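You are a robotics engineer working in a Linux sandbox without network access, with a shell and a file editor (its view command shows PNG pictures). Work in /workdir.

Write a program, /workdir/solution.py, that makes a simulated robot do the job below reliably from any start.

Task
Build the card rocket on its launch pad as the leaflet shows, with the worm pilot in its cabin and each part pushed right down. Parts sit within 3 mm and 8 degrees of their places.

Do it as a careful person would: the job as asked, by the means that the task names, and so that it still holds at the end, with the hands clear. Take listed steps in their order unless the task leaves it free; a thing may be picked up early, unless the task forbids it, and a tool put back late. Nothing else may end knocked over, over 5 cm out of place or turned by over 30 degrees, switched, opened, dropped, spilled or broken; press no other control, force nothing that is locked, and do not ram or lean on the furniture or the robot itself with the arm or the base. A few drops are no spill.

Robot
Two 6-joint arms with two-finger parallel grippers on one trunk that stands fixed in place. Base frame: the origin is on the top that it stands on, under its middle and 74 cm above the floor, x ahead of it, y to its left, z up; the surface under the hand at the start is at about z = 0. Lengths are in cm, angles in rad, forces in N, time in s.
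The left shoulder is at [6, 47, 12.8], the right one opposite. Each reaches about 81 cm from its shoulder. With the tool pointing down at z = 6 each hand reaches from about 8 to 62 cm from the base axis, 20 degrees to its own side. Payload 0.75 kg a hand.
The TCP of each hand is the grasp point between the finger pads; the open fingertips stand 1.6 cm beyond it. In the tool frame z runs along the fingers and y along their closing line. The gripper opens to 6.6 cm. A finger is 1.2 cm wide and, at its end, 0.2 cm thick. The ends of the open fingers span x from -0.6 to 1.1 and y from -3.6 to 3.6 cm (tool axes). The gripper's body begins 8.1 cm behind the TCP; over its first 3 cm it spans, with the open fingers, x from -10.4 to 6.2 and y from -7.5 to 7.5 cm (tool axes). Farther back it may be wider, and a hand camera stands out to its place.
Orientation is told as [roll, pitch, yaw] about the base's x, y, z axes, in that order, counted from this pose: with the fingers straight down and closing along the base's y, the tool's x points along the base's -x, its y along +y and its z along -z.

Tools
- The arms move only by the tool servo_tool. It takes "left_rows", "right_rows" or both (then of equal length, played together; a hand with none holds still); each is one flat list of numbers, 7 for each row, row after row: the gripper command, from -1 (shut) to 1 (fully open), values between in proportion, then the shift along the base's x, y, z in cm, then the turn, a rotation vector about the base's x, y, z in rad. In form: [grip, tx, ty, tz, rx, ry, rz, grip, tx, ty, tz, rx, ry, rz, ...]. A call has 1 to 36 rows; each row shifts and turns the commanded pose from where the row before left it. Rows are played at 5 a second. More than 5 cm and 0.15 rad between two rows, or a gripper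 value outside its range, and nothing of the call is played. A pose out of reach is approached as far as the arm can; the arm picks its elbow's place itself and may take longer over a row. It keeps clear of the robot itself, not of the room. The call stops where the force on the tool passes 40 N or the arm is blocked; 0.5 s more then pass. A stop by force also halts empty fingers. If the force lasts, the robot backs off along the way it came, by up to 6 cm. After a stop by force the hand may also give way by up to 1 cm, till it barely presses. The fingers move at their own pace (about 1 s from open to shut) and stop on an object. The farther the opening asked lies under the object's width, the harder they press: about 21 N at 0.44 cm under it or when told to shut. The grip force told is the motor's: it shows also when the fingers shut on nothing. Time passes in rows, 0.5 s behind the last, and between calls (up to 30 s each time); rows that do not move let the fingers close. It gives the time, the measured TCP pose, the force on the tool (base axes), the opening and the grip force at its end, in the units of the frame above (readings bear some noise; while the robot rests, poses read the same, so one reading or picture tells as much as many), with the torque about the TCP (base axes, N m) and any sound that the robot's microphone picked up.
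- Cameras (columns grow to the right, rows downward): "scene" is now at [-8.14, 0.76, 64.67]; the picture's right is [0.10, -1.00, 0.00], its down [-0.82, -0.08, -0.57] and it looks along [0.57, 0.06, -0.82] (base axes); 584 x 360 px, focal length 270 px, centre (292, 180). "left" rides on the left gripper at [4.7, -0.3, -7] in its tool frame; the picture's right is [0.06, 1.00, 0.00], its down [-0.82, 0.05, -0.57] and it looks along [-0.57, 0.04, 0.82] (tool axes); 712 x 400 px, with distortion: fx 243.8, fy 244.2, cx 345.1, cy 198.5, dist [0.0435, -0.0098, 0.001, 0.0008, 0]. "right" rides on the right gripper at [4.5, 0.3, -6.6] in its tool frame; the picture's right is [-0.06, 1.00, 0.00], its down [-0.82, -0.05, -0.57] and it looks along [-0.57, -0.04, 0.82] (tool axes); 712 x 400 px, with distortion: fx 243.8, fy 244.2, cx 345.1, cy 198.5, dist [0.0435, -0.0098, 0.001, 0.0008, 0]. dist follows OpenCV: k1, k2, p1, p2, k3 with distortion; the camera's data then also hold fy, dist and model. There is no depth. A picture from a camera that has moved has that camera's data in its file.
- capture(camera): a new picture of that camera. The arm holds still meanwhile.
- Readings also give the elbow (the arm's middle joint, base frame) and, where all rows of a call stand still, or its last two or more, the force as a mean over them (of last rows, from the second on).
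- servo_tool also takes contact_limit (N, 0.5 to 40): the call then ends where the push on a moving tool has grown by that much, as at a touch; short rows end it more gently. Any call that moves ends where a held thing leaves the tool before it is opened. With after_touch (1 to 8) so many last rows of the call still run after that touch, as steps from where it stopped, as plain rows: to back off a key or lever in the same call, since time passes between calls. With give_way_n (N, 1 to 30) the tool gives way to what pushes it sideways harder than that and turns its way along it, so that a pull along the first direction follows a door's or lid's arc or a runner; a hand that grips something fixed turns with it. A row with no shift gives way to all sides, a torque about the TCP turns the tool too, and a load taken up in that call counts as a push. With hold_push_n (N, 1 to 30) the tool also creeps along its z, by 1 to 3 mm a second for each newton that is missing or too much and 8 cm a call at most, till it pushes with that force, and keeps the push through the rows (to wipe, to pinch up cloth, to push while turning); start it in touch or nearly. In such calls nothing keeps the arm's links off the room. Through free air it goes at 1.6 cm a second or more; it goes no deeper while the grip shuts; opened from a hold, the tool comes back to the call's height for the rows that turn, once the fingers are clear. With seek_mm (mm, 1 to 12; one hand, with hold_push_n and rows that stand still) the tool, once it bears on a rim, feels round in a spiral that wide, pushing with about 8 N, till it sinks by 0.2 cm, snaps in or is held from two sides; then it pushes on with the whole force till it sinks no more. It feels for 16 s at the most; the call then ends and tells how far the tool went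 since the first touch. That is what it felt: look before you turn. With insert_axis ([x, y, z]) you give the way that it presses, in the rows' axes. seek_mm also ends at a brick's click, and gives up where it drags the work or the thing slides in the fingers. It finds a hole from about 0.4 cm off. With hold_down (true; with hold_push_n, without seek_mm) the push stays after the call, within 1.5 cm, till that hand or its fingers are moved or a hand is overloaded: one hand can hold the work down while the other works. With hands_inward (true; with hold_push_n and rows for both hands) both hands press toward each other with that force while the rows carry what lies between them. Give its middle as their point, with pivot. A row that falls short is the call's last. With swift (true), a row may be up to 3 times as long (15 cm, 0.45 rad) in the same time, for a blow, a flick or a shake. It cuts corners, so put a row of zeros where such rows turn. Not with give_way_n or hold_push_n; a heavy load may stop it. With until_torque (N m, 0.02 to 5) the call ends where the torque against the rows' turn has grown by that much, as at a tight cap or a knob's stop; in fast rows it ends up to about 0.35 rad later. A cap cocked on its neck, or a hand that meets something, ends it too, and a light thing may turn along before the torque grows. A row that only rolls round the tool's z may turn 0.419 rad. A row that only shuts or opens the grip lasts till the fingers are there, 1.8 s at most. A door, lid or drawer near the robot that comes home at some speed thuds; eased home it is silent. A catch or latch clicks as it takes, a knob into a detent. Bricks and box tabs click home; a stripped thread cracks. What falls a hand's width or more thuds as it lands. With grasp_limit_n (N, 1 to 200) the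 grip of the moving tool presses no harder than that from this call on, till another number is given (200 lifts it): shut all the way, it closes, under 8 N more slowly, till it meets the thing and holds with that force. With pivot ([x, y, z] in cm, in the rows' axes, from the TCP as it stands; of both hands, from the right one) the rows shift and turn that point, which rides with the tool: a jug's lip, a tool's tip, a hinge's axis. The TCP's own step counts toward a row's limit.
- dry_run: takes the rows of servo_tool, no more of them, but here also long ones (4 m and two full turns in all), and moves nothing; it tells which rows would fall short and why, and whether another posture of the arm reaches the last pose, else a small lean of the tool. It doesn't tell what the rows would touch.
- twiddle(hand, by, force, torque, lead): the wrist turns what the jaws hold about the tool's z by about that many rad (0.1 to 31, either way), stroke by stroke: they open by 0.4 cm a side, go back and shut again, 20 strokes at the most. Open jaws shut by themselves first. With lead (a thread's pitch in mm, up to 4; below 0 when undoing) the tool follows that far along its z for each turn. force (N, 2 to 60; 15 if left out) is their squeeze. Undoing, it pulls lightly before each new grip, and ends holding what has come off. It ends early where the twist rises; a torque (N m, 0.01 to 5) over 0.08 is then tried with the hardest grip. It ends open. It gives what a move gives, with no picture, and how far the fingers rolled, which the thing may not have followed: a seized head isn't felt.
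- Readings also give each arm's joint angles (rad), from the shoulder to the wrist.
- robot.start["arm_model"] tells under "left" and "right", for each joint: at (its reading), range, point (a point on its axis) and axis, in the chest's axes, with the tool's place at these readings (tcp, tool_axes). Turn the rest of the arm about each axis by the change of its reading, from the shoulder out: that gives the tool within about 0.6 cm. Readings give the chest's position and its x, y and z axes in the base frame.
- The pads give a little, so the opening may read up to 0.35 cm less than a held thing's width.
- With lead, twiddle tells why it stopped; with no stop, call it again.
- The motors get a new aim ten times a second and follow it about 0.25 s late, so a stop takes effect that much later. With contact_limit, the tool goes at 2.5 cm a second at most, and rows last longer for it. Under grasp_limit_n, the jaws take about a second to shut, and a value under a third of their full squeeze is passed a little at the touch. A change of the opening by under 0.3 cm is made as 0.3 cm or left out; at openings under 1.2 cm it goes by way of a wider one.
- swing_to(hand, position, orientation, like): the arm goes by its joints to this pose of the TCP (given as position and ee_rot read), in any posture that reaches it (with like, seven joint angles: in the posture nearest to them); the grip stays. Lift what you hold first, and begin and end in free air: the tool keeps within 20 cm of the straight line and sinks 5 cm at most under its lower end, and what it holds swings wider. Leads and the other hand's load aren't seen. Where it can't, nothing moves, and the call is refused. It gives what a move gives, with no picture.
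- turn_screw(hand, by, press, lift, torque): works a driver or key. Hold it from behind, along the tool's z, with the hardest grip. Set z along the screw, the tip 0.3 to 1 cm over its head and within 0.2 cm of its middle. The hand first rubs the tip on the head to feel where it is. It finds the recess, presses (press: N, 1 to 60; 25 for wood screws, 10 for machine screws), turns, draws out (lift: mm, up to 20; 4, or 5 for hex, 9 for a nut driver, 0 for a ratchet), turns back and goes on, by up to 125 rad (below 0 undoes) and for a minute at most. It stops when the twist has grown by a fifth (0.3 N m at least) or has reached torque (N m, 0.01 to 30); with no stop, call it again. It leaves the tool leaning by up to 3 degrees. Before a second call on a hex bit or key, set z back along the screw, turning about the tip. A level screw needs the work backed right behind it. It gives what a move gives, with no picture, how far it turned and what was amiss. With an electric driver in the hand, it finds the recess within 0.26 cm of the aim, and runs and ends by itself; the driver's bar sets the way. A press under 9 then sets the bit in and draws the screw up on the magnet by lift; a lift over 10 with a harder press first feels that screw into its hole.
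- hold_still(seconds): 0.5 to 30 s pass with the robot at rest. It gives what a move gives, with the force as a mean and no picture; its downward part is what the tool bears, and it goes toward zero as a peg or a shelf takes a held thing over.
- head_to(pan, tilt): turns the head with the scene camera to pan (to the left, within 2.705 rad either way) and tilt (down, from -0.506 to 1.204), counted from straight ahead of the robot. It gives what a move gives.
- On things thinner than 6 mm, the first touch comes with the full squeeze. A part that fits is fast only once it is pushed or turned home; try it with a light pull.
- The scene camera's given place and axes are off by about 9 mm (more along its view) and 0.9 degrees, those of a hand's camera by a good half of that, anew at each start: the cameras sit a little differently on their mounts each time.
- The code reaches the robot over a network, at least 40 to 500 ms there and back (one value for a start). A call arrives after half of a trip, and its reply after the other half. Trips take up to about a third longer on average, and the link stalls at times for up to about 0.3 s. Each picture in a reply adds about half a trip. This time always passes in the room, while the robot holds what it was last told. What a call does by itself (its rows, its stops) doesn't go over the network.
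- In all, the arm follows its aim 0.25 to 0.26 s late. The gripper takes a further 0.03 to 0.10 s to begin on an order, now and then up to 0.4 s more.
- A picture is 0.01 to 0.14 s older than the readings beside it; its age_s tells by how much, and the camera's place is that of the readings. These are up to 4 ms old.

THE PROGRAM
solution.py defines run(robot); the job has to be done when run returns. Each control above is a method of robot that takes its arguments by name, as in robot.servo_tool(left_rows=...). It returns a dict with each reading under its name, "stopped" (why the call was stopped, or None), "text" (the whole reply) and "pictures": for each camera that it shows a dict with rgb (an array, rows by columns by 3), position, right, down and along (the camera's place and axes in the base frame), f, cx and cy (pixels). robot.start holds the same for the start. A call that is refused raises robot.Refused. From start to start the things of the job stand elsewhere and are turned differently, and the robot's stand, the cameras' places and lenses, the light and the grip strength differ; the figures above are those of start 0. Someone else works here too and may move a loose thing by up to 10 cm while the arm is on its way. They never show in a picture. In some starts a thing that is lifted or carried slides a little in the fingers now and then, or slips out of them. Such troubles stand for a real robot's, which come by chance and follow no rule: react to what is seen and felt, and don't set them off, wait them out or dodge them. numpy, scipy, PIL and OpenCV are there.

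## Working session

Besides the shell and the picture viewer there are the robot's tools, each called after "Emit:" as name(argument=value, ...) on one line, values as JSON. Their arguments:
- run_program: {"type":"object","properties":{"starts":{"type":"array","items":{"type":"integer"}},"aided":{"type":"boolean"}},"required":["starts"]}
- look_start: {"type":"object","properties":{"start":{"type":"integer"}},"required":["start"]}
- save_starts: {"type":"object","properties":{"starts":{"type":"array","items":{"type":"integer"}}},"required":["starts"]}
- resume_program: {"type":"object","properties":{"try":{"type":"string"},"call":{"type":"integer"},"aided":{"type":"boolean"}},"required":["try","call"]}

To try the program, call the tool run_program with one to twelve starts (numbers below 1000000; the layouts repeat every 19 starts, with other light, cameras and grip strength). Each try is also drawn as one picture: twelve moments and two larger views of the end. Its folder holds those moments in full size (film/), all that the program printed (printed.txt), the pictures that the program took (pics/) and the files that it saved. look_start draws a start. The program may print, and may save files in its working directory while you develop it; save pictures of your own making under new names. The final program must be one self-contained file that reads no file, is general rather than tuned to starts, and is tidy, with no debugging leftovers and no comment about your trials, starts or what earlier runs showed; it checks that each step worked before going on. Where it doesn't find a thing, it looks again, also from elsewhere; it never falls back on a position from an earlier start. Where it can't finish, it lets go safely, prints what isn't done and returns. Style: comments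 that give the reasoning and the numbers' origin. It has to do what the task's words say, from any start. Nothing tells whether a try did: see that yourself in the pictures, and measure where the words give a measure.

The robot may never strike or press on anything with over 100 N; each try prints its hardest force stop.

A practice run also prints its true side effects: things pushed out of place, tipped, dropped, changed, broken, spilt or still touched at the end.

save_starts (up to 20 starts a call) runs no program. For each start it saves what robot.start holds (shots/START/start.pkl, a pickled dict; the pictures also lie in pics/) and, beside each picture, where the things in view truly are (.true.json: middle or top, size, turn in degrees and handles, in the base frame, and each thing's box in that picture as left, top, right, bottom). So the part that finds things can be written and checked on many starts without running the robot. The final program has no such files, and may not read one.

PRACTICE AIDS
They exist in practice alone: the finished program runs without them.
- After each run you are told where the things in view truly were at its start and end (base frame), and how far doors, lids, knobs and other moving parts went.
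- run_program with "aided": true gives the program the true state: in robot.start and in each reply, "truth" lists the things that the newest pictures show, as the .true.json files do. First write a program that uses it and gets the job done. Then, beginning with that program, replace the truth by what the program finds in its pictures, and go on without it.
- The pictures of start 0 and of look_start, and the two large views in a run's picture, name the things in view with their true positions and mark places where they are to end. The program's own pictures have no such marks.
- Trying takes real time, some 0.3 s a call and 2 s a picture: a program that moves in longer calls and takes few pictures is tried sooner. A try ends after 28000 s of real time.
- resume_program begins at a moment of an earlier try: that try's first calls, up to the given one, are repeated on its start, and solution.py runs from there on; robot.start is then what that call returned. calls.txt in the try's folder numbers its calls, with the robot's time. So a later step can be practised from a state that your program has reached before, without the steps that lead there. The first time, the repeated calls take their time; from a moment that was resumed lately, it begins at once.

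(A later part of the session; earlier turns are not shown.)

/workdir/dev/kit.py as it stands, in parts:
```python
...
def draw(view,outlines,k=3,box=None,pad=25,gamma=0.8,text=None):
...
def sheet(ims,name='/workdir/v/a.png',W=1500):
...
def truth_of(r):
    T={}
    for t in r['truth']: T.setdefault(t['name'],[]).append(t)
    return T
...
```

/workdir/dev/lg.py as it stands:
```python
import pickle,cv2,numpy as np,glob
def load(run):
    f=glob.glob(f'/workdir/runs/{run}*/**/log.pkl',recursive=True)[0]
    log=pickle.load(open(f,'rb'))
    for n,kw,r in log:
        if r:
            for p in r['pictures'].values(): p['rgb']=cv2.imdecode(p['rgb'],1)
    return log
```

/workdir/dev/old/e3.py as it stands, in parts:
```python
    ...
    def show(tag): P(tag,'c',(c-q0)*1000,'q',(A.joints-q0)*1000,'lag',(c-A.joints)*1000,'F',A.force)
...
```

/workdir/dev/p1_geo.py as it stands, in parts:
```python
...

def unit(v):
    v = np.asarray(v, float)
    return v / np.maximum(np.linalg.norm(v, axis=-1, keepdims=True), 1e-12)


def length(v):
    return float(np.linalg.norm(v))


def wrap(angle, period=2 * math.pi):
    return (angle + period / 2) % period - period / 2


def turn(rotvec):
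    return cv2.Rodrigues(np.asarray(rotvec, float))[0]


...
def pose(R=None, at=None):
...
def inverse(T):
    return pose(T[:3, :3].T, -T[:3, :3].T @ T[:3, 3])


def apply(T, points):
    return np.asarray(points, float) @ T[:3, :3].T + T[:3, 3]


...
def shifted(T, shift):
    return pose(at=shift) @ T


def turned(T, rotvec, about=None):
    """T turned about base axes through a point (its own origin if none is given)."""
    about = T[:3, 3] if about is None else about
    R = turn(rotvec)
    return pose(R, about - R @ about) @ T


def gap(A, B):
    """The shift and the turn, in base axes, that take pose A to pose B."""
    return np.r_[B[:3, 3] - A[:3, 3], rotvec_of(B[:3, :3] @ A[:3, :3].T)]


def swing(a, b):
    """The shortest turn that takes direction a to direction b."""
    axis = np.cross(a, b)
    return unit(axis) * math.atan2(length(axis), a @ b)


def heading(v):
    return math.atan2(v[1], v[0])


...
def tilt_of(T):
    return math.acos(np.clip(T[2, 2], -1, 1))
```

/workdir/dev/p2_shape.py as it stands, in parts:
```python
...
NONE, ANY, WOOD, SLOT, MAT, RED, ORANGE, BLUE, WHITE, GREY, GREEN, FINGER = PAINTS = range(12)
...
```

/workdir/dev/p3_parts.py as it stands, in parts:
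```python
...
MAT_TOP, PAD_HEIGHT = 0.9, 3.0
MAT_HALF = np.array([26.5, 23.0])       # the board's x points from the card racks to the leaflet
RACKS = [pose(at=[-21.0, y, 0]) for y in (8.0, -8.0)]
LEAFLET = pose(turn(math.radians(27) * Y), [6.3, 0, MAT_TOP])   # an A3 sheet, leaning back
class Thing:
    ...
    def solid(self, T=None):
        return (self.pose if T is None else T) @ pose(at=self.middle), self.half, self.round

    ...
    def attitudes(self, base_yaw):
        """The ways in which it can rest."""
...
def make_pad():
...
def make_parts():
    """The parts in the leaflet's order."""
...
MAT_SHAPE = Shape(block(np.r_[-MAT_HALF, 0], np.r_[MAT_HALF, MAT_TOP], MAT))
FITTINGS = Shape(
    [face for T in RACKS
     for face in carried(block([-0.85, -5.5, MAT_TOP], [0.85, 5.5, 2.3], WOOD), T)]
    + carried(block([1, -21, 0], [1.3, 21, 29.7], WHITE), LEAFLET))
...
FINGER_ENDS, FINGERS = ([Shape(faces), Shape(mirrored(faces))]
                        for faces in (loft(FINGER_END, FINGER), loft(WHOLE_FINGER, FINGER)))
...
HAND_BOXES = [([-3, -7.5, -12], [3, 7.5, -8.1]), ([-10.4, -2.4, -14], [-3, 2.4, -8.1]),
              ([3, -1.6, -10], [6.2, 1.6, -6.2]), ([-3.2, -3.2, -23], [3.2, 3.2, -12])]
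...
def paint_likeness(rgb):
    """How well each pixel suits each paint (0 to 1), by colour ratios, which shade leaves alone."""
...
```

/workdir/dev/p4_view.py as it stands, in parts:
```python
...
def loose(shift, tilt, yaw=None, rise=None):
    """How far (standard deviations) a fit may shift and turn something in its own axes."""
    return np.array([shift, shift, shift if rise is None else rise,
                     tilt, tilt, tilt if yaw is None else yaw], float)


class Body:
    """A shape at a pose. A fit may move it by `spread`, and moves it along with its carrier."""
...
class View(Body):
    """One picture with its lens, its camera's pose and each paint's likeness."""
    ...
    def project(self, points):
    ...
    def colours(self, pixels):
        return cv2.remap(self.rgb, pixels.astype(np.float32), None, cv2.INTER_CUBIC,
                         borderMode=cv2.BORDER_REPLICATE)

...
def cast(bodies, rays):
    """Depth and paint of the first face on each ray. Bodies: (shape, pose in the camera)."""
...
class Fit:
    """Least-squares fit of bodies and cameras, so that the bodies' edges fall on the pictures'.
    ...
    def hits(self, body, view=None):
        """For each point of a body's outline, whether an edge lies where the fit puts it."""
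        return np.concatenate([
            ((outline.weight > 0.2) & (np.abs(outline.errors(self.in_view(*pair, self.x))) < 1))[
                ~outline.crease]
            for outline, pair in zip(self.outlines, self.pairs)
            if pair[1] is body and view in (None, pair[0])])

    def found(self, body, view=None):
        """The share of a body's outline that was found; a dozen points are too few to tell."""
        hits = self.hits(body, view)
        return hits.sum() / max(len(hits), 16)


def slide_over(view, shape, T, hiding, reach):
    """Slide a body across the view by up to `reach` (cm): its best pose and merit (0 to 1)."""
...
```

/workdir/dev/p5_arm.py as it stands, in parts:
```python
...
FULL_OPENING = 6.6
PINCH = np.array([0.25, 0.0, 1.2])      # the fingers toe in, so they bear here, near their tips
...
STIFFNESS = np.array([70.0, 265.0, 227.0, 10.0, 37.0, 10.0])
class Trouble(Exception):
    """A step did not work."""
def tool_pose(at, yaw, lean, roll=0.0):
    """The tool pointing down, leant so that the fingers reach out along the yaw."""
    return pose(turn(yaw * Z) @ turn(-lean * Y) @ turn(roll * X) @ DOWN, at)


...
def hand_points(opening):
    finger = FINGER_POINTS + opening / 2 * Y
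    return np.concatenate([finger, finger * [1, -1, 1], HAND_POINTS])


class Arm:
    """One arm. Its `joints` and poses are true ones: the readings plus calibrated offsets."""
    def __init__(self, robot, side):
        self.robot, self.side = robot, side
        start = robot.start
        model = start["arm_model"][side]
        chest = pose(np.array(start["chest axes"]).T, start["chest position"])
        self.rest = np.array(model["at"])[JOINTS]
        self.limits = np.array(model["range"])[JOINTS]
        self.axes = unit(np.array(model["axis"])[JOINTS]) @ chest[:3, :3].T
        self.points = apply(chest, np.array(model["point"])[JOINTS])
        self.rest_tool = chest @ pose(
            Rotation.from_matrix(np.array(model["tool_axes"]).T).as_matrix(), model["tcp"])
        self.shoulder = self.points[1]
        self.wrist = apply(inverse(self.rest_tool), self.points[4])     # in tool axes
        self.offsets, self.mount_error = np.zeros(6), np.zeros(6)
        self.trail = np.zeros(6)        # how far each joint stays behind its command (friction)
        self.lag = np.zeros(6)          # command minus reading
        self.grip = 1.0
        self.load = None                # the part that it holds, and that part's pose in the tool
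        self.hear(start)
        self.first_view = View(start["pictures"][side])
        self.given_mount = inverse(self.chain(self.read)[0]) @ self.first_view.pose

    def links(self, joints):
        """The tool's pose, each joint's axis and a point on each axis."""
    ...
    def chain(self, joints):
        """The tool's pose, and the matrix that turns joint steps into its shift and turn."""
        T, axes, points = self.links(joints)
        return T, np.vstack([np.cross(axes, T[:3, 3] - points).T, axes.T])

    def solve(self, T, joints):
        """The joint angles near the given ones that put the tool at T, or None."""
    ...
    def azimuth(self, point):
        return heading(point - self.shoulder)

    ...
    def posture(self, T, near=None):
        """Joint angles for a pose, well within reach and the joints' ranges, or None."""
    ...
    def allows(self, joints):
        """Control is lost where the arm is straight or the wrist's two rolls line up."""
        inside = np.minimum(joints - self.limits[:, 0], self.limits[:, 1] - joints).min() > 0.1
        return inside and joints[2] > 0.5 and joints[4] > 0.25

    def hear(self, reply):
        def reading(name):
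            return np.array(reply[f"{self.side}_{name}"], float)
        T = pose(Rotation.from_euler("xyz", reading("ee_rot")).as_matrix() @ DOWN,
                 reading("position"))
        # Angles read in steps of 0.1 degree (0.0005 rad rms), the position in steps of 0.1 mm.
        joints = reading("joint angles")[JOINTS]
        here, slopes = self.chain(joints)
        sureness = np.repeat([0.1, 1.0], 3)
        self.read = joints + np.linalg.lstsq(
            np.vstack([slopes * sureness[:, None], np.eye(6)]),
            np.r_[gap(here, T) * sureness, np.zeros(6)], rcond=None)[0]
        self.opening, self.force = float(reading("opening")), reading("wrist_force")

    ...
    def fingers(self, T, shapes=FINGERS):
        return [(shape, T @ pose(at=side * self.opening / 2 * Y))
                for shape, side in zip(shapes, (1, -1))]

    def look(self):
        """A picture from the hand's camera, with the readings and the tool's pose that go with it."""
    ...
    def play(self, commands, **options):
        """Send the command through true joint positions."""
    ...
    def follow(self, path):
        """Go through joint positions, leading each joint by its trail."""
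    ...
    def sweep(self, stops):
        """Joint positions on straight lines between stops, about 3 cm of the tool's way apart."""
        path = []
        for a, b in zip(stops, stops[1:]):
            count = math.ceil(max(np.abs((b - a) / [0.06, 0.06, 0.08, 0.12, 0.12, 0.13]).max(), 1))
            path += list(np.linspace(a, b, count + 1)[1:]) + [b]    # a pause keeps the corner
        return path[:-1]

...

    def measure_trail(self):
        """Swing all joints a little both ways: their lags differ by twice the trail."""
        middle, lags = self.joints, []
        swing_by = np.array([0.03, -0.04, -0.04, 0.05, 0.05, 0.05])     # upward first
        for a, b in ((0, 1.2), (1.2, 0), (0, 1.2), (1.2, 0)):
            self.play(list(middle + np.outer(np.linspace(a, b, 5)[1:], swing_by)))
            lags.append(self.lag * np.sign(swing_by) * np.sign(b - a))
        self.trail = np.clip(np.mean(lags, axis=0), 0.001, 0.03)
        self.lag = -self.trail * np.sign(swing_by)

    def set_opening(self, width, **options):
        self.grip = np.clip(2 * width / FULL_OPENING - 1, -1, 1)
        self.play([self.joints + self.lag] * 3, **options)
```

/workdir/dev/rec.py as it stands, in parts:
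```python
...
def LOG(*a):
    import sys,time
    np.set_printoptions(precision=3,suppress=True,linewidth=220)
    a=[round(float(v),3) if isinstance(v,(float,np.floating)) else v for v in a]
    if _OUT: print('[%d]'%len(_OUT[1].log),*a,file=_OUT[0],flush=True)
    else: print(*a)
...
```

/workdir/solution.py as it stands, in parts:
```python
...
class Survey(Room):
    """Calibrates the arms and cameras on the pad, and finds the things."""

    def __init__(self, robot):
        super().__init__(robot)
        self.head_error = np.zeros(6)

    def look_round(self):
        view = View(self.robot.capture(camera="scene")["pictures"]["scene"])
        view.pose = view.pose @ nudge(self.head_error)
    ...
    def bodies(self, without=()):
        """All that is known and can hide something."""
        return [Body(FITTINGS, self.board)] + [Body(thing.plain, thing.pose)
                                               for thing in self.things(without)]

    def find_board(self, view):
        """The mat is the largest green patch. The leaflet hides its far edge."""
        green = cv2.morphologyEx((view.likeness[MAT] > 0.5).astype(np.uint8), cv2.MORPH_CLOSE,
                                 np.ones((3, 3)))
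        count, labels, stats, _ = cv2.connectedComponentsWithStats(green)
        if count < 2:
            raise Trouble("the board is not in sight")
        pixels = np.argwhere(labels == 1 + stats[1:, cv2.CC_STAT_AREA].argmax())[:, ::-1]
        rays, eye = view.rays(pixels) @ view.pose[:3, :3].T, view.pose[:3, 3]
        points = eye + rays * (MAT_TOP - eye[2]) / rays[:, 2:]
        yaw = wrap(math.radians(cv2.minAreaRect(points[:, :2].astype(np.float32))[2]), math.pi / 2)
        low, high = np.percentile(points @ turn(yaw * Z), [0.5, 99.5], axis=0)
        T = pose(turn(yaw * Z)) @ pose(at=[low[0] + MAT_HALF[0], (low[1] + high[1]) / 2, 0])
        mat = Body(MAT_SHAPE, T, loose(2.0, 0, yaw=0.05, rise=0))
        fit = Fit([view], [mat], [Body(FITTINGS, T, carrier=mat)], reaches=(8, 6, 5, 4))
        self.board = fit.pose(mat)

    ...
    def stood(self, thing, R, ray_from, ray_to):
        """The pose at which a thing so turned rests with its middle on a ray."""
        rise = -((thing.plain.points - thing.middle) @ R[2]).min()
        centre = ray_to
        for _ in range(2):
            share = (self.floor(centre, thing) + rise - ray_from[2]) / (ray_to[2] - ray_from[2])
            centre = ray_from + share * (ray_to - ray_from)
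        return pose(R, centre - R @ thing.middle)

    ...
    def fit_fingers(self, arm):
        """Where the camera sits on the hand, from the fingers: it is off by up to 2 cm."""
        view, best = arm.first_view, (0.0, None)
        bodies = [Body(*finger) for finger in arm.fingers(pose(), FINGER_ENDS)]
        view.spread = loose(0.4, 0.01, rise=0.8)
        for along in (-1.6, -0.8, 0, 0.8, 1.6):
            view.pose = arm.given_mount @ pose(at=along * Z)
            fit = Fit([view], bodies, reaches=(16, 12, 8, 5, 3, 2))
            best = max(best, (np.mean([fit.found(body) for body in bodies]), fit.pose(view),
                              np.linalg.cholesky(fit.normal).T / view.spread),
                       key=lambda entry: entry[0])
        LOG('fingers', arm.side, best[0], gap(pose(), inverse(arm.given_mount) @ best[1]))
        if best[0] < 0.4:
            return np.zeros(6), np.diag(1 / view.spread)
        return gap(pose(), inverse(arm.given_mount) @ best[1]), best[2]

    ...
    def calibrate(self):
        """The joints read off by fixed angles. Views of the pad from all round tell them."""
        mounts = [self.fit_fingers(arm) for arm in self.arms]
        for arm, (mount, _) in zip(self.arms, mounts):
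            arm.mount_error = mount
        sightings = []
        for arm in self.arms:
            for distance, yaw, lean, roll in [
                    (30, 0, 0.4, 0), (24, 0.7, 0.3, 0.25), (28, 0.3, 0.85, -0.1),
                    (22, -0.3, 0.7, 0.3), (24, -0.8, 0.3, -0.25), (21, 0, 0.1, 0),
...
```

```bash
cd /workdir/dev; cat > p6_room.py <<'E'
# ---------------------------------------------------------------- the room

LIMB = 4.0      # half the forearm's thickness, with its motors
WALL = -58.0    # the wall on the right stands at y = -60 or beyond; the elbow is 2 cm thicker


def box(T, low, high):
    """A solid: the pose of its middle, its half sizes, and whether it is round about its z."""
    low, high = np.array(low, float), np.array(high, float)
    return T @ pose(at=(low + high) / 2), (high - low) / 2, False


def hand_solids(tool):
    open_fingers = [([-2.5, -6.5, -8], [2.5, 6.5, -2]), ([-1.5, -5, -2], [1.5, 5, 1.6])]
    return [box(tool, *corners) for corners in HAND_BOXES + open_fingers]


def clearance(points, solids):
    """The least distance from points to solids (below zero inside them)."""
    least = np.inf
    for T, half, is_round in solids:
        p = np.abs((points - T[:3, 3]) @ T[:3, :3])
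        beyond = (np.column_stack([np.hypot(p[:, 0], p[:, 1]), p[:, 2]]) - half[1:] if is_round
                  else p - half)
        outside = np.sqrt((np.maximum(beyond, 0) ** 2).sum(1))
        least = min(least, (outside + np.minimum(beyond.max(1), 0)).min())
    return least


class Room:
    """What is known of the table, and moving the arms without touching any of it."""

    def __init__(self, robot):
        self.robot = robot
        self.arms = [Arm(robot, side) for side in ("left", "right")]
        self.board = None               # the pose of the board: its mat, racks and leaflet
        self.pad, self.parts = make_pad(), make_parts()
        self.built = []                 # the parts that sit on the pad

    def other(self, arm):
        return self.arms[arm is self.arms[0]]

    def things(self, without=()):
        """The pad and the parts, as far as they are known and not in a hand."""
        held = [arm.load[0] for arm in self.arms if arm.load]
        return [thing for thing in [self.pad] + self.parts
                if thing.pose is not None and thing not in held and thing not in without]

    def ground(self):
        solids = [box(pose(), [-200, -200, -10], [200, 200, 0])]
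        if self.board is not None:
            solids.append(box(self.board, np.r_[-MAT_HALF, 0], np.r_[MAT_HALF, MAT_TOP]))
        return solids

    def fixtures(self):
        """The wall, the head's pole (with the distance that the robot keeps), leaflet and racks."""
        solids = [box(pose(), [-200, -200, 0], [200, WALL, 200]),
                  (pose(at=[-2, 0, 30]), np.array([6.0, 6.0, 30.0]), True)]
        if self.board is not None:
            solids += [box(self.board @ LEAFLET, [0, -21, 0], [8, 21, 29.7])]
            solids += [box(self.board @ T, [-0.85, -5.5, 0], [0.85, 5.5, 2.3]) for T in RACKS]
        return solids

    def obstacles(self, without=()):
        return self.fixtures() + [thing.solid() for thing in self.things(without)]

    def floor(self, points, under=None):
        """The height of what a thing at these places stands on."""
        height = MAT_TOP * (np.abs(apply(inverse(self.board), points)[..., :2]) < MAT_HALF).all(-1)
        if under is not self.pad and self.pad.pose is not None:
            on_pad = np.abs(apply(inverse(self.pad.pose), points)[..., :2]) < self.pad.half[:2]
            height = np.where(on_pad.all(-1), MAT_TOP + PAD_HEIGHT, height)
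        return height

    def room_for(self, arm, more=()):
        """A function that tells how much room the arm and its load have in a posture."""
        points = hand_points(arm.opening)
        if arm.load:
            part, held = arm.load
            points = np.concatenate([points, apply(held, part.plain.points[::3])])
        solids = self.ground() + self.obstacles() + self.other(arm).solids() + list(more)
        return lambda joints: arm.room(joints, points, solids)

    def route(self, arm, goal):
        """Joint positions on a free way to a posture, or None."""
        room, start = self.room_for(arm), arm.joints
        ends = [(arm.chain(q)[0][:3, 3], room(q)) for q in (start, goal)]

        def free(joints):
            # Two centimetres cover the sag and the corners cut; near tight ends less must do.
            at = arm.chain(joints)[0][:3, 3]
            needed = min([2.0] + [had - 0.2 + 0.2 * length(at - end) for end, had in ends])
            return arm.allows(joints) and room(joints) > needed
        # The straight way first, then ever wider detours, most of them upward.
        chance = np.random.default_rng(0)
        for size in np.linspace(0, 1, 300):
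            detours = size * chance.normal([0, -0.3, -0.25, 0, 0, 0], [0.3, 0.3, 0.4, 0, 0.2, 0],
                                           (2, 6))
            stops = [start + detours[0], goal + detours[1]] if size else []
            if all(map(free, stops)):
                path = arm.sweep([start] + stops + [goal])
                if all(map(free, path[:-1])):
                    return path
        return None

    def go(self, arm, joints):
        path = None if joints is None else self.route(arm, joints)
        if path is None:
            raise Trouble(f"no free way for the {arm.side} arm")
        arm.follow(path)

    def park(self, arm):
        """High up beside the board, out of the head camera's and the other arm's way."""
        at = arm.shoulder * [1, 0.7, 0] + [22, 0, 24]
        joints = arm.posture(tool_pose(at, arm.azimuth(at), 0.1))
        if np.abs(joints - arm.joints).max() > 0.1:
            self.go(arm, joints)

    def aim(self, arm, target, distance, yaw, lean, roll=0.0, margin=2.0, more=()):
        """Point the arm's camera at a target, from as near the wished side as is free."""
        room = self.room_for(arm, more)
        in_the_way = self.obstacles() + self.other(arm).solids() + list(more)
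        # The fingers leave the picture free up to 0.45 rad from the tool's z; aim at the middle.
        sight = np.array([-math.sin(0.25), 0, math.cos(0.25)])
        changes = itertools.product((0, 3, 7), np.arange(-8, 9) * 0.2, np.arange(-5, 3) * 0.15)
        for farther, aside, tilt in sorted(changes, key=lambda c: length(np.divide(c, [12, 1, 0.6]))):
            T = tool_pose([0, 0, 0], yaw + aside, min(lean + tilt, 1.0), roll)
            T = shifted(T, target - apply(T, arm.mount[:3, 3] + (distance + farther) * sight))
            joints = arm.posture(T)
            line = target - np.arange(6, distance, 1.5)[:, None] * (T[:3, :3] @ sight)
            if joints is not None and clearance(line, in_the_way) > 1 and room(joints) > margin:
                path = self.route(arm, joints)
                if path:
                    return arm.follow(path)
        raise Trouble(f"the {arm.side} camera cannot get a view")


E
python3 - <<'E'
s=open('p5_arm.py').read()
a=s.index("    def hear(self")
s=s[:a]+'''    def room(self, joints, points, solids):
        """How far the forearm, and points that ride with the tool, stay from solids."""
        T, _, hinges = self.links(joints)
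        return min(clearance(apply(T, points), solids),
                   clearance(np.linspace(hinges[2], hinges[4], 7), solids) - LIMB)

    def solids(self):
        T, _, hinges = self.links(self.joints)
        forearm = hinges[4] - hinges[2]
        return hand_solids(T) + [box(pose(turn(swing(Z, forearm)), hinges[2]),
                                     [-LIMB, -LIMB, 0], [LIMB, LIMB, length(forearm)])]

'''+s[a:]
a=s.index("    def measure_trail(self")
s=s[:a]+'''    def push(self, goal, force):
        """Command a pose, and so much beyond it that the springs press down with a force."""
        joints = self.solve(goal, self.joints)
        if joints is None:
            raise Trouble(f"the {self.side} arm cannot reach that far")
        wrench = np.r_[-Z, np.cross(goal[:3, :3] @ PINCH, -Z)]
        torques = self.chain(joints)[1].T @ wrench / 100
        lead = np.clip(self.lag, -self.trail, self.trail)
        lead[1] = self.trail[1]         # the shoulder, which sticks most, is on its way down
        self.play([joints + lead + force * torques / STIFFNESS] * 2)

    def relax(self):
        """Take the springs' load off what the hand presses on."""
        self.play([self.joints + np.clip(self.lag, -self.trail / 2, self.trail / 2)])

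'''+s[a:]
open('p5_arm.py','w').write(s)
E
cat > p7_see.py <<'E'
# ---------------------------------------------------------------- finding things

SEEN = 0.6      # the share of its outline that shows that a thing is there


class Survey(Room):
    """Calibrates the arms and cameras on the pad, and finds the things."""

    def __init__(self, robot):
        super().__init__(robot)
        self.head_error = pose()        # the head camera's true pose in its given one

    def look_round(self):
        for arm in self.arms:
            self.park(arm)
        view = View(self.robot.capture(camera="scene")["pictures"]["scene"])
        view.pose = view.pose @ self.head_error
        return view

    def bodies(self, without=()):
        """All that is known and can hide something."""
        return [Body(FITTINGS, self.board)] + [Body(thing.plain, thing.pose)
                                               for thing in self.things(without)]

    def find_board(self, view):
        """The mat is the largest green patch. The leaflet hides its far edge."""
        green = cv2.morphologyEx((view.likeness[MAT] > 0.5).astype(np.uint8), cv2.MORPH_CLOSE,
                                 np.ones((3, 3)))
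        count, labels, stats, _ = cv2.connectedComponentsWithStats(green)
        if count < 2:
            raise Trouble("the board is not in sight")
        pixels = np.argwhere(labels == 1 + stats[1:, cv2.CC_STAT_AREA].argmax())[:, ::-1]
        rays, eye = view.rays(pixels) @ view.pose[:3, :3].T, view.pose[:3, 3]
        points = eye + rays * (MAT_TOP - eye[2]) / rays[:, 2:]
        yaw = wrap(math.radians(cv2.minAreaRect(points[:, :2].astype(np.float32))[2]), math.pi / 2)
        low, high = np.percentile(points @ turn(yaw * Z), [0.5, 99.5], axis=0)
        T = pose(turn(yaw * Z)) @ pose(at=[low[0] + MAT_HALF[0], (low[1] + high[1]) / 2, 0])
        mat = Body(MAT_SHAPE, T, loose(2.0, 0, yaw=0.05, rise=0))
        fit = Fit([view], [mat], [Body(FITTINGS, T, carrier=mat)], reaches=(8, 6, 5, 4))
        self.board = fit.pose(mat)

    def likely_spots(self, thing, view):
        """The free places on the table where the view shows most of a thing's colour."""
        like = view.likeness[thing.paint]
        if thing.paint == WHITE:        # so is the table, but it is plain
            grey = view.rgb.mean(2)
            like = like * np.clip(np.abs(grey - cv2.GaussianBlur(grey, (0, 0), 2)) / 12, 0, 1)
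        grid = np.stack(np.meshgrid(np.arange(-10, 62.0), np.arange(-45, 46.0), 0), -1)[:, :, 0]
        grid[..., 2] = self.floor(grid, thing) + min(thing.half[2], 2.4)
        seen = apply(inverse(view.pose), grid)
        heat = cv2.remap(cv2.GaussianBlur(like, (0, 0), 1.5), view.project(seen).astype(np.float32),
                         None, cv2.INTER_LINEAR) * (seen[..., 2] > 5)
        # What is known already may have the same colour: the leaflet's drawings above all.
        lit = heat > 0.02
        known = [(body.shape, inverse(view.pose) @ body.pose) for body in self.bodies([thing])]
        depth, paint = cast(known + view.fingers, seen[lit] / seen[lit][:, 2:])
        heat[lit] *= (depth > seen[lit][:, 2]) & (paint != thing.paint)
        heat = cv2.GaussianBlur(heat, (0, 0), 0.5 * thing.half[0])
        peaks = (heat == cv2.dilate(heat, np.ones((7, 7)))) & (heat > max(0.03, 0.3 * heat.max()))
        return grid[peaks][np.argsort(-heat[peaks])][:6]

    def stood(self, thing, R, ray_from, ray_to):
        """The pose at which a thing so turned rests with its middle on a ray."""
        rise = -((thing.plain.points - thing.middle) @ R[2]).min()
        centre = ray_to
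        for _ in range(2):
            share = (self.floor(centre, thing) + rise - ray_from[2]) / (ray_to[2] - ray_from[2])
            centre = ray_from + share * (ray_to - ray_from)
        return pose(R, centre - R @ thing.middle)

    def refit(self, thing, T, views, reaches=(8, 5, 3, 2, 2)):
        """Fit a thing that rests near a pose: the share of its outline found, and its pose."""
        if thing is self.pad:
            spread = loose(1.0, 0, yaw=0.1, rise=0)
        else:
            spread = loose(0.5, 0.15, yaw=0 if thing.round else 0.1)
        body = Body(thing.plain, T, spread)
        fit = Fit(views, [body], self.bodies([thing]), reaches, spacing=2.0)
        return min(fit.found(body, view) for view in views), fit.pose(body)

    def search_at(self, thing, view, spot):
        """Try each way of resting near a spot: the share found and the pose of the best."""
        hiding, eye, tries = self.bodies([thing]), view.pose[:3, 3], []
        for R in thing.attitudes(heading(self.board[:, 0])):
            T, merit = slide_over(view, thing.plain, self.stood(thing, R, eye, spot), hiding, 3)
            tries.append((merit, self.stood(thing, R, eye, apply(T, thing.middle))))
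        reach = round(2 + 0.5 * view.focal[0] / length(spot - eye))     # half a centimetre
        best = sorted(tries, key=first, reverse=True)[:4]
        return max((self.refit(thing, T, [view], (reach, 3, 2, 2)) for _, T in best), key=first)

    def search(self, thing, view):
        """The poses at which a view may show a thing, the likeliest first."""
        taken = [other.solid() for other in self.things([thing]) if other not in self.built]
        leaflet = box(self.board @ LEAFLET, [-1, -21, -2], [30, 21, 40])
        finds = []
        for rank, spot in enumerate(self.likely_spots(thing, view)):
            share, T = self.search_at(thing, view, spot)
            LOG('  spot', thing.name, spot, share, apply(T, thing.middle))
            if share > SEEN - 0.1 and clearance(apply(T, [thing.middle]), taken + [leaflet]) > 0:
                finds.append((share - 0.03 * rank, T))
        return [T for _, T in sorted(finds, key=first, reverse=True)]

    def update(self, view):
        """See where the pad and the loose parts are now; somebody may have moved them."""
        share = self.pad.pose is not None and self.refit(self.pad, self.pad.pose, [view], ())[0]
        if share < SEEN:
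            LOG('pad lost', share)
            self.find_pad(view)
        lost = []
        for part in self.parts[len(self.built):]:
            if part.pose is None or self.refit(part, part.pose, [view], (2, 2))[0] < SEEN:
                part.pose = None
                lost.append(part)
        # The cabin comes last, as it is the likeliest to be mistaken.
        for part in sorted(lost, key=lambda part: part.paint == WHITE):
            part.pose = next(iter(self.search(part, view)), None)

    def move_pad(self, T):
        """The pad is at a new pose, and the rocket with it."""
        for part in self.built:
            part.pose = T @ inverse(self.pad.pose) @ part.pose
        self.pad.pose = T

    def find_pad(self, view):
        finds = self.search(self.pad, view)
        if not finds:
            raise Trouble("the launch pad is not in sight")
        self.move_pad(finds[0])

    def fit_fingers(self, arm):
        """Where the camera sits on the hand, from the fingers: it is off by up to 2 cm."""
        view, fits = arm.first_view, []
        bodies = [Body(*finger) for finger in arm.fingers(pose(), FINGER_ENDS)]
        view.spread = loose(0.4, 0.01, rise=0.8)
        for along in (-1.6, -0.8, 0, 0.8, 1.6):
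            view.pose = arm.given_mount @ pose(at=along * Z)
            fit = Fit([view], bodies, reaches=(16, 12, 8, 5, 3, 2))
            fits.append((np.mean([fit.found(body) for body in bodies]), fit.pose(view), fit.normal))
        share, mount, normal = max(fits, key=first)
        LOG('fingers', arm.side, share, gap(pose(), inverse(arm.given_mount) @ mount))
        if share < 0.4:
            mount, normal = arm.given_mount, np.eye(6)
        return (gap(pose(), inverse(arm.given_mount) @ mount),
                np.linalg.cholesky(normal).T / view.spread)

    def sight_pad(self, view):
        """The pad's pose in a hand camera's view, or None."""
        hiding = self.bodies([self.pad])
        tries = [slide_over(view, self.pad.plain, turned(self.pad.pose, a * Z), hiding, 3)
                 for a in (-0.08, -0.04, 0, 0.04, 0.08)]
        body = Body(self.pad.plain, max(tries, key=lambda entry: entry[1])[0], loose(1.0, 0.05))
        fit = Fit([view], [body], hiding, reaches=(12, 8, 5, 3, 2, 2))
        LOG('sight', fit.found(body), len(fit.hits(body)), gap(self.pad.pose, fit.pose(body)))
        return inverse(view.pose) @ fit.pose(body) if fit.found(body) > SEEN else None

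    def adjust(self, sightings, mounts):
        """Find the joint offsets, camera mounts and pad pose that explain the sightings best."""
        before = self.pad.pose

        def misses(x):
            for arm, values in zip(self.arms, x[3:].reshape(2, 12)):
                arm.offsets, arm.mount_error = values[:6].copy(), values[6:].copy()
            self.pad.pose = before @ pose(turn(x[2] * Z), [x[0], x[1], 0])
            return np.array([gap(arm.chain(view.read + arm.offsets)[0] @ arm.mount @ seen,
                                 self.pad.pose) for arm, view, seen in sightings])

        def residuals(x):
            # Sightings repeat to about 0.7 mm and 0.004 rad; offsets are a few degrees at most.
            return np.concatenate(
                [(misses(x) / np.repeat([0.07, 0.004], 3)).ravel()]
                + [np.r_[arm.offsets / 0.04, 0.5 * sureness @ (arm.mount_error - mount)]
                   for arm, (mount, sureness) in zip(self.arms, mounts)])
        x = np.concatenate([np.zeros(3)] + [np.r_[a.offsets, a.mount_error] for a in self.arms])
        left = misses(least_squares(residuals, x, loss="soft_l1", x_scale="jac", max_nfev=12).x)
        # All else was placed by the head camera as the pad was, so it moves along.
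        change = self.pad.pose @ inverse(before)
        self.board = change @ self.board
        for part in self.things([self.pad]):
            part.pose = change @ part.pose
        return left

    def calibrate_arms(self, mounts):
        """The joints read off by fixed angles. Views of the pad from all round tell them."""
        sightings = []
        for arm in self.arms:
            for k, (distance, yaw, lean, roll) in enumerate([
                    (32, 0, 0.4, 0), (26, 0.7, 0.3, 0.25), (28, 0.3, 0.85, -0.1),
                    (22, -0.3, 0.7, 0.3), (24, -0.8, 0.3, -0.25), (21, 0, 0.1, 0),
                    (34, 0.1, 0.6, -0.35)]):
                top = apply(self.pad.pose, PAD_HEIGHT * Z)
                # Till the first views are in, the hand may be 5 cm from where it seems to be.
                self.aim(arm, top, distance, arm.azimuth(top) + yaw, lean, roll,
                         margin=max(6 - 2 * k, 3))
                if not arm.trail.any():
                    arm.measure_trail()
                    LOG('trail', arm.trail * 1000)
                view = arm.look()
                seen = self.sight_pad(view)
                if seen is not None:
                    sightings.append((arm, view, seen))
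                    misses = self.adjust(sightings, mounts)
            self.park(arm)
            if sum(entry[0] is arm for entry in sightings) < 6:
                raise Trouble("the launch pad was not where it had been seen")
        LOG('calib', len(sightings), np.abs(misses).max(0), misses.std(0))
        for arm in self.arms:
            LOG(arm.side, np.degrees(arm.offsets), arm.mount_error)
        if np.abs(misses[:, :3]).max() > 0.4:
            raise Trouble("the views of the launch pad do not agree")
        return sightings

    def calibrate_head(self, view):
        """Set the head camera right by the pad, which the hands have placed."""
        given = view.pose @ inverse(self.head_error)
        view.spread = loose(1.5, 0.02)
        pad, mat = Body(self.pad.plain, self.pad.pose), Body(MAT_SHAPE, self.board)
        mat.spread = loose(1.0, 0, yaw=0.03, rise=0)
        hiding = [Body(FITTINGS, self.board, carrier=mat)] + self.bodies([self.pad])[1:]
        fit = Fit([view], [pad, mat], hiding, reaches=(6, 4, 3, 2, 2), spacing=2.0)
        LOG('head', fit.found(pad), fit.found(mat), gap(given, fit.pose(view)))
        self.head_error, self.board = inverse(given) @ fit.pose(view), fit.pose(mat)

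    def orient_pad(self, sightings):
        """As in the leaflet, the red card follows the grain (x) and the pilot faces us (y)."""
        side = np.r_[np.arange(-6.5, -1, 0.25), np.arange(1, 6.5, 0.25)]     # beside the slots
        grid = np.stack(np.meshgrid(side, side, PAD_HEIGHT), -1)[:, :, 0]
        ripple = np.zeros(2)
        for _, view, seen in sightings:
            here, *beside = (view.colours(view.project(apply(seen, grid + step))).mean(2)
                             for step in (0 * X, 0.3 * X, 0.3 * Y))
            ripple += np.median(np.abs(np.array(beside) - here), axis=(1, 2))
        LOG('grain', ripple)
        T = turned(self.pad.pose, math.pi / 2 * (ripple[0] > ripple[1]) * Z)
        self.pad.pose = turned(T, math.pi * (T[0, 1] > 0) * Z)

    def prepare(self):
        mounts = [self.fit_fingers(arm) for arm in self.arms]
        for arm, (mount, _) in zip(self.arms, mounts):
            arm.mount_error = mount
        view = self.look_round()
        self.find_board(view)
        self.update(view)
        pad_seen = self.pad.pose
        sightings = self.calibrate_arms(mounts)
        seen_from = self.pad.pose @ inverse(pad_seen) @ view.pose
        self.head_error = self.head_error @ inverse(view.pose) @ seen_from
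        view.pose = seen_from
        self.calibrate_head(view)
        self.orient_pad(sightings)

    def spin(self, part, T, views, hiding):
        """Turn a round part about its axis till its slits, windows or eyes are where they show."""
        def merit(angle):
            body = Body(part.shape, T @ pose(turn(angle * Z)))
            fit = Fit(views, [body], hiding, reaches=(2,), spacing=1.5)
            return sum((outline.weight[~outline.crease] - 0.4).sum() for outline in fit.outlines)
        angles = np.arange(0, part.period, min(0.15, part.period / 16))
        merits = np.array([merit(angle) for angle in angles])
        LOG('spin', part.name, merits.max() - np.median(merits), (merits - np.median(merits)).round())
        return T @ pose(turn(angles[merits.argmax()] * Z))

    def inspect(self, part):
        """Look at a part closely from two sides. False if it is not where it was seen."""
        spot, views = part.centre, []
        arm = min(self.arms, key=lambda arm: length(arm.shoulder - spot))
        self.park(self.other(arm))
        arm.set_opening(FULL_OPENING)
        # A card is best seen by its face, which is nearly always towards the robot.
        side = math.copysign(0.5, arm.shoulder[1])
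        for distance, yaw, lean in ((20, side, 0.55), (18, -side, 0.25)):
            self.aim(arm, spot, distance, arm.azimuth(spot) + yaw, lean)
            views.append(arm.look())
            if len(views) == 1:
                share, T = self.search_at(part, views[0], spot)
            else:
                share, T = self.refit(part, T, views)
            spot = apply(T, part.middle)
            LOG('inspect', part.name, share, spot, math.degrees(tilt_of(T)))
            if share < SEEN - 0.1:
                return False
        if part.marked:
            T = self.spin(part, T, views, self.bodies([part]))
        part.pose, part.views = T, views
        return True

    def locate(self, part):
        """Find a part's exact pose."""
        view = self.look_round()
        self.update(view)
        if part.pose is not None and self.inspect(part):
            return
        view = self.look_round()
        part.pose = None
        for part.pose in self.search(part, view):
            if self.inspect(part):
                return
        part.pose = None
        raise Trouble(f"the {part.name} is not in sight")


E
python3 - <<'E'
s=open('/workdir/dev/p1_geo.py').read()
s=s.replace('''def unit(v):''','''def first(entry):
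    return entry[0]


def unit(v):''',1)
open('/workdir/dev/p1_geo.py','w').write(s)
E
cat > t39.py <<'E'
from kit import *
import kit
class R0: pass
quiet=len(sys.argv)<2
if quiet: kit.LOG=lambda *a:None
names={'red fin card':0,'orange fin card':1}
def cases():
    for s in range(19):
        st=pickle.load(open(f'/workdir/shots/{s}/start.pkl','rb'))
        T=json.load(open(glob.glob(f'/workdir/shots/{s}/pics/*scene*.true.json')[0])); T=T if isinstance(T,list) else T.get('things',T)
        yield f's{s}',st,st['pictures']['scene'],T
    for s in (0,3,8,10,16,17):
        log=load(f'013_start{s}'); r=log[3][2]
        yield f'p{s}',log[0][2],r['pictures']['scene'],r['truth']
for name,st,pic,T in cases():
    if not quiet and name not in sys.argv[1:]: continue
    r=R0(); r.start=st; S=Survey(r); v=View(pic); t0=time.time()
    S.find_board(v); S.update(v)
    pad=[t for t in T if t['name']=='launch pad'][0]; d=S.pad.centre-pad['centre']
    row=[]
    for p in S.parts:
        ts=[t for t in T if t['name'] in p.name]
        if p.pose is None: row.append('NONE' if ts else 'hid'); continue
        if not ts: row.append('??'); continue
        t=min(ts,key=lambda t:length(p.centre-d-t['centre'])); e=length(p.centre-d-t['centre'])
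        row.append(f"{e:.1f}{'!!!' if e>2 else ''}/{math.degrees(tilt_of(p.pose)):.0f}({t['tilt']})")
    print(name,'%.1fs'%(time.time()-t0),*row)
E
python3 t39.py
```

```text
s0 2.5s 0.3/1(0) 0.3/2(0) 1.0/11(12) 0.5/21(0) 0.6/0(0) 0.8/9(0) 0.4/3(0)
s1 2.5s 0.5/3(0) 0.3/1(0) 0.2/1(0) 1.2/88(0) 0.2/17(0) 0.8/7(0) 0.7/16(0)
s2 2.4s 0.5/2(0) 0.3/4(0) 0.9/1(0) 0.5/22(23) 1.6/90(0) 0.8/7(0) 0.8/17(0)
s3 2.7s 0.5/3(0) 0.3/2(0) 0.4/90(90) 0.4/20(0) 0.1/2(0) 1.2/94(0) 0.2/2(0)
s4 2.9s 0.5/3(0) 0.3/2(0) 0.5/89(90) 1.5/88(0) 0.7/13(0) 0.7/7(0) 0.6/2(0)
s5 2.7s 0.5/2(0) 0.5/3(0) 0.2/1(0) 0.5/18(0) 0.1/2(0) 1.3/93(0) 0.1/2(0)
s6 2.7s 0.5/1(0) 0.3/1(0) 1.0/6(12) 1.3/87(0) 0.3/3(0) 0.5/1(0) 0.2/2(0)
s7 2.7s 0.2/3(0) 0.4/2(0) 0.5/1(0) 0.5/91(17) 0.3/4(0) 0.5/0(0) 0.4/2(0)
s8 3.2s 0.3/1(0) 0.4/1(0) 0.3/2(0) 0.7/178(0) 0.7/89(88) 0.5/15(14) 0.8/17(0)
s9 3.2s 3.8!!!/110(0) 0.3/1(0) 0.2/1(0) 0.5/22(0) 0.8/83(88) 0.3/1(0) 0.8/12(0)
s10 2.7s 0.3/1(0) 0.3/1(0) 0.2/3(0) 0.4/20(0) 0.2/3(0) 1.7/101(0) 0.2/106(108)
s11 3.9s 3.4!!!/106(0) 0.2/1(0) 1.2/10(12) 1.2/90(0) 0.5/13(0) 0.3/1(0) 0.5/2(0)
s12 3.4s 0.4/2(0) 0.4/3(0) 0.1/0(0) 0.2/95(19) 0.1/2(0) 0.9/5(0) 0.2/1(0)
s13 2.6s 0.5/1(0) 0.3/2(0) 0.9/4(0) 0.4/2(0) 0.5/92(88) 1.7/92(13) 0.4/2(0)
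s14 3.0s 0.4/4(0) 0.5/3(0) 0.4/1(0) 0.3/2(0) 0.7/1(0) 0.4/2(0) 0.6/108(108)
s15 2.8s 0.6/3(0) 0.2/0(0) 0.4/1(0) 0.4/178(0) 1.7/95(0) 0.3/1(0) 0.5/3(0)
s16 2.8s 0.3/2(0) 0.4/0(0) 0.1/1(0) 0.6/16(0) 0.0/2(0) 0.4/0(0) 0.1/2(0)
s17 2.7s 0.6/2(0) 0.6/1(0) 0.4/10(12) 0.5/21(0) 0.3/13(0) 0.8/6(0) 0.5/17(18)
s18 2.7s 0.3/0(0) 0.5/2(0) 0.3/1(0) 0.3/91(21) 0.4/4(0) 1.0/7(0) 0.4/109(108)
p0 2.4s 0.5/2(0) 0.3/1(0) 0.3/13(12) 1.0/86(0) 0.5/3(0) 1.5/94(0) 0.4/3(0)
p3 2.4s 0.4/2(0) 0.3/2(0) 0.5/90(90) 0.1/1(0) 0.2/2(0) 1.2/93(0) 0.2/2(0)
p8 2.7s 0.3/2(0) 0.4/2(0) 1.2/3(0) 0.7/94(0) 0.7/89(88) 1.3/87(14) 0.8/15(0)
p10 2.3s 0.2/2(0) 0.3/2(0) 0.1/2(0) 0.9/89(0) 0.7/15(0) 0.2/2(0) 0.4/112(108)
p16 2.6s 0.4/3(0) 0.4/1(0) 0.2/0(0) 0.5/21(0) 0.1/1(0) 0.3/0(0) 0.2/3(0)
p17 2.8s 0.6/2(0) 0.6/1(0) 0.4/10(12) 0.9/90(0) 0.2/3(0) 0.3/3(0) 0.5/16(18)
```

```bash
cd /workdir/dev; python3 - <<'E'
s=open('p7_see.py').read()
old=s[s.index("        best = sorted(tries, key=first, reverse=True)[:4]"):s.index("    def search(self")]
new='''        # Far off, several ways look alike; upright is the likeliest.
        tries.sort(key=lambda entry: -entry[0] - 0.15 * (tilt_of(entry[1]) < 0.1))
        return max((self.refit(thing, T, [view], (reach, 3, 2, 2)) for _, T in tries[:5]),
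                   key=lambda entry: entry[0] + 0.2 / reach * math.cos(tilt_of(entry[1])))

'''
s=s.replace(old,new); open('p7_see.py','w').write(s)
E
python3 t39.py | cut -c1-120 | tail -14
cat > t40.py <<'E'
from kit import *
import kit
kit.LOG=lambda *a:None
D=pickle.load(open('/tmp/sight.pkl','rb'))
class R0: pass
SS={}
for s in D:
    log=load(f'013_start{s}'); r=R0(); r.start=log[0][2]; S=Survey(r); T=truth_of(log[3][2])
    b=T['rocket project board'][0]; S.board=pose(turn(math.radians(b['yaw']+90)*Z),b['centre'][:2]+[0]); S.pad.pose=D[s]['pad']; SS[s]=S
    for k,a in enumerate(S.arms): a.offsets=D[s]['off'][k]; a.mount_error=D[s]['me'][k]
ims=[]
for d in pickle.load(open('/tmp/views.pkl','rb')):
    v=View.__new__(View); v.__dict__.update(d); v.likeness=paint_likeness(cv2.GaussianBlur(v.rgb,(0,0),0.7)/v.white)
    S=SS[v.s]; a=S.arms[v.side=='right']; v.fingers=a.fingers(inverse(a.mount))
    for p in S.parts:
        for t in [t for n in v.truth if n in p.name for t in v.truth[n]]:
            if not p.round and (t['centre'][1]>S.board[1,3])!=(p.paint==RED): continue
            c=apply(inverse(v.pose),t['centre']); px=v.project(c)
            if c[2]>5 and length(c)<23.5 and length(px-[345,110])<70:
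                t0=time.time(); f,T=S.search_at(p,v,np.array(t['centre'])+[1,-.7,0]); y=''
                if p.marked:
                    T=S.spin(p,T,[v],S.bodies([p])); y=round(math.degrees(wrap(heading(T[:,0])-math.radians(t['yaw']),p.period)))
                print(v.s,p.name,'%.2f'%f,apply(T,p.middle)-t['centre'],round(math.degrees(tilt_of(T))),t['tilt'],y,'%.1fs'%(time.time()-t0))
                b=Body(p.shape,T); F=Fit([v],[b],S.bodies([p]),(2,),2.); ims.append(draw(v,F.outlines,k=1.7,pad=6,text=f'{v.s} {f:.2f}'))
sheet(ims)
E
python3 t40.py
```

```text
s11 3.3s 3.4!!!/106(0) 0.2/1(0) 1.2/10(12) 1.2/90(0) 0.5/13(0) 0.3/1(0) 0.5/2(0)
s12 3.0s 0.4/2(0) 0.4/3(0) 0.1/0(0) 0.2/95(19) 0.1/2(0) 0.9/3(0) 0.2/1(0)
s13 2.5s 0.5/1(0) 0.3/2(0) 0.9/4(0) 0.4/2(0) 0.5/92(88) 0.4/9(13) 0.4/2(0)
s14 2.6s 0.4/4(0) 0.5/3(0) 0.4/1(0) 0.3/2(0) 0.7/1(0) 0.4/2(0) 0.6/108(108)
s15 2.8s 0.6/3(0) 0.2/0(0) 0.4/1(0) 0.9/2(0) 0.5/1(0) 0.3/1(0) 0.5/3(0)
s16 2.8s 0.3/2(0) 0.4/0(0) 0.1/1(0) 0.6/16(0) 0.0/2(0) 0.4/0(0) 0.1/2(0)
s17 2.8s 0.6/2(0) 0.6/1(0) 0.4/10(12) 0.6/2(0) 0.4/15(0) 0.8/6(0) 0.5/17(18)
s18 2.7s 0.3/0(0) 0.5/2(0) 0.3/1(0) 0.8/1(21) 0.4/4(0) 1.0/7(0) 0.4/109(108)
p0 2.6s 0.5/2(0) 0.3/1(0) 0.3/13(12) 0.2/1(0) 0.5/3(0) 0.8/7(0) 0.4/3(0)
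p3 2.5s 0.4/2(0) 0.3/2(0) 0.5/90(90) 0.1/1(0) 0.2/2(0) 1.0/4(0) 0.2/2(0)
p8 2.9s 0.3/2(0) 0.4/2(0) 1.2/3(0) 0.5/20(0) 0.7/89(88) 0.7/16(14) 0.5/2(0)
p10 2.3s 0.2/2(0) 0.3/2(0) 0.1/2(0) 0.2/2(0) 0.7/15(0) 0.9/6(0) 0.4/112(108)
p16 2.5s 0.4/3(0) 0.4/1(0) 0.2/0(0) 0.5/21(0) 0.1/1(0) 0.3/0(0) 0.2/3(0)
p17 2.8s 0.6/2(0) 0.6/1(0) 0.4/10(12) 0.6/2(0) 0.2/3(0) 0.3/3(0) 0.9/3(18)
0 red fin card 0.94 [-0.133 -0.083  0.039] 0 0  0.2s
0 red fin card 0.46 [-0.279  2.888 -0.384] 15 0  0.2s
0 orange fin card 0.66 [-0.295 -0.611  0.123] 3 0  0.2s
0 orange fin card 0.91 [-0.291  0.062  0.084] 1 0  0.2s
0 slit tube 0.92 [-0.148 -0.036  0.055] 12 12 2 0.3s
0 slit tube 0.96 [-0.229 -0.048  0.11 ] 12 12 2 0.4s
0 cabin deck 0.82 [-0.278 -0.061 -0.207] 1 0  0.2s
0 cabin deck 0.68 [-0.309 -0.099 -0.078] 1 0  0.3s
0 worm pilot 0.95 [-0.278  0.095 -0.051] 0 0 -97 0.3s
0 worm pilot 0.76 [-0.571 -0.059  0.278] 4 0 -80 0.3s
0 cabin tube 0.97 [-0.246 -0.008  0.005] 0 0 -1 0.3s
0 cabin tube 1.00 [-0.297 -0.062 -0.008] 0 0 -1 0.3s
0 nose cone 1.00 [-0.297 -0.052  0.067] 1 0  0.2s
0 nose cone 0.99 [-0.299 -0.017  0.027] 0 0  0.2s
3 orange fin card 0.54 [-0.897 -1.117 -0.219] 7 0  0.2s
3 orange fin card 0.82 [-0.723  0.308  0.161] 0 0  0.2s
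3 slit tube 0.98 [-0.438  0.069 -0.219] 90 90 -1 0.3s
3 slit tube 0.96 [-0.501  0.073 -0.102] 90 90 -1 0.4s
3 cabin deck 0.70 [-0.719  0.117 -0.054] 1 0  0.2s
3 cabin deck 0.57 [-0.628  0.073  0.075] 84 0  0.3s
3 worm pilot 0.75 [-0.712  0.202  0.203] 1 0 -90 0.3s
10 red fin card 0.90 [-0.096  0.235 -0.13 ] 0 0  0.2s
10 red fin card 0.30 [-0.206  3.062 -0.589] 9 0  0.2s
10 orange fin card 0.82 [-0.056  0.504 -0.321] 3 0  0.2s
10 orange fin card 0.85 [0.072 0.204 0.07 ] 0 0  0.2s
10 slit tube 0.76 [-0.131  0.241  0.041] 0 0 -1 0.3s
10 cabin deck 0.88 [ 0.358  0.523 -0.205] 1 0  0.2s
10 cabin deck 0.73 [ 0.318  0.488 -0.032] 0 0  0.3s
10 worm pilot 0.92 [0.35  0.138 0.081] 1 0 -33 0.3s
17 red fin card 0.84 [-0.153  0.253 -0.327] 1 0  0.2s
17 red fin card 0.46 [-0.542  2.707  0.054] 13 0  0.2s
17 orange fin card 0.76 [-0.406  0.54   0.   ] 2 0  0.2s
17 orange fin card 0.82 [-0.331  0.472 -0.004] 1 0  0.2s
17 slit tube 0.90 [-0.367  0.396  0.044] 12 12 -4 0.3s
17 slit tube 0.96 [-0.508  0.433  0.073] 12 12 -1 0.4s
17 cabin deck 0.78 [-0.353  0.384  0.032] 1 0  0.2s
17 cabin deck 0.64 [-0.333  0.356  0.092] 0 0  0.2s
17 worm pilot 0.86 [-0.34   0.517  0.105] 1 0 -101 0.3s
17 worm pilot 0.90 [-0.356  0.43   0.165] 2 0 -118 0.3s
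17 cabin tube 0.91 [-0.374  0.412 -0.046] 0 0 -3 0.3s
17 cabin tube 0.92 [-0.493  0.447  0.016] 1 0 -3 0.3s
17 nose cone 1.00 [-0.326  0.754  0.178] 9 18  0.2s
```

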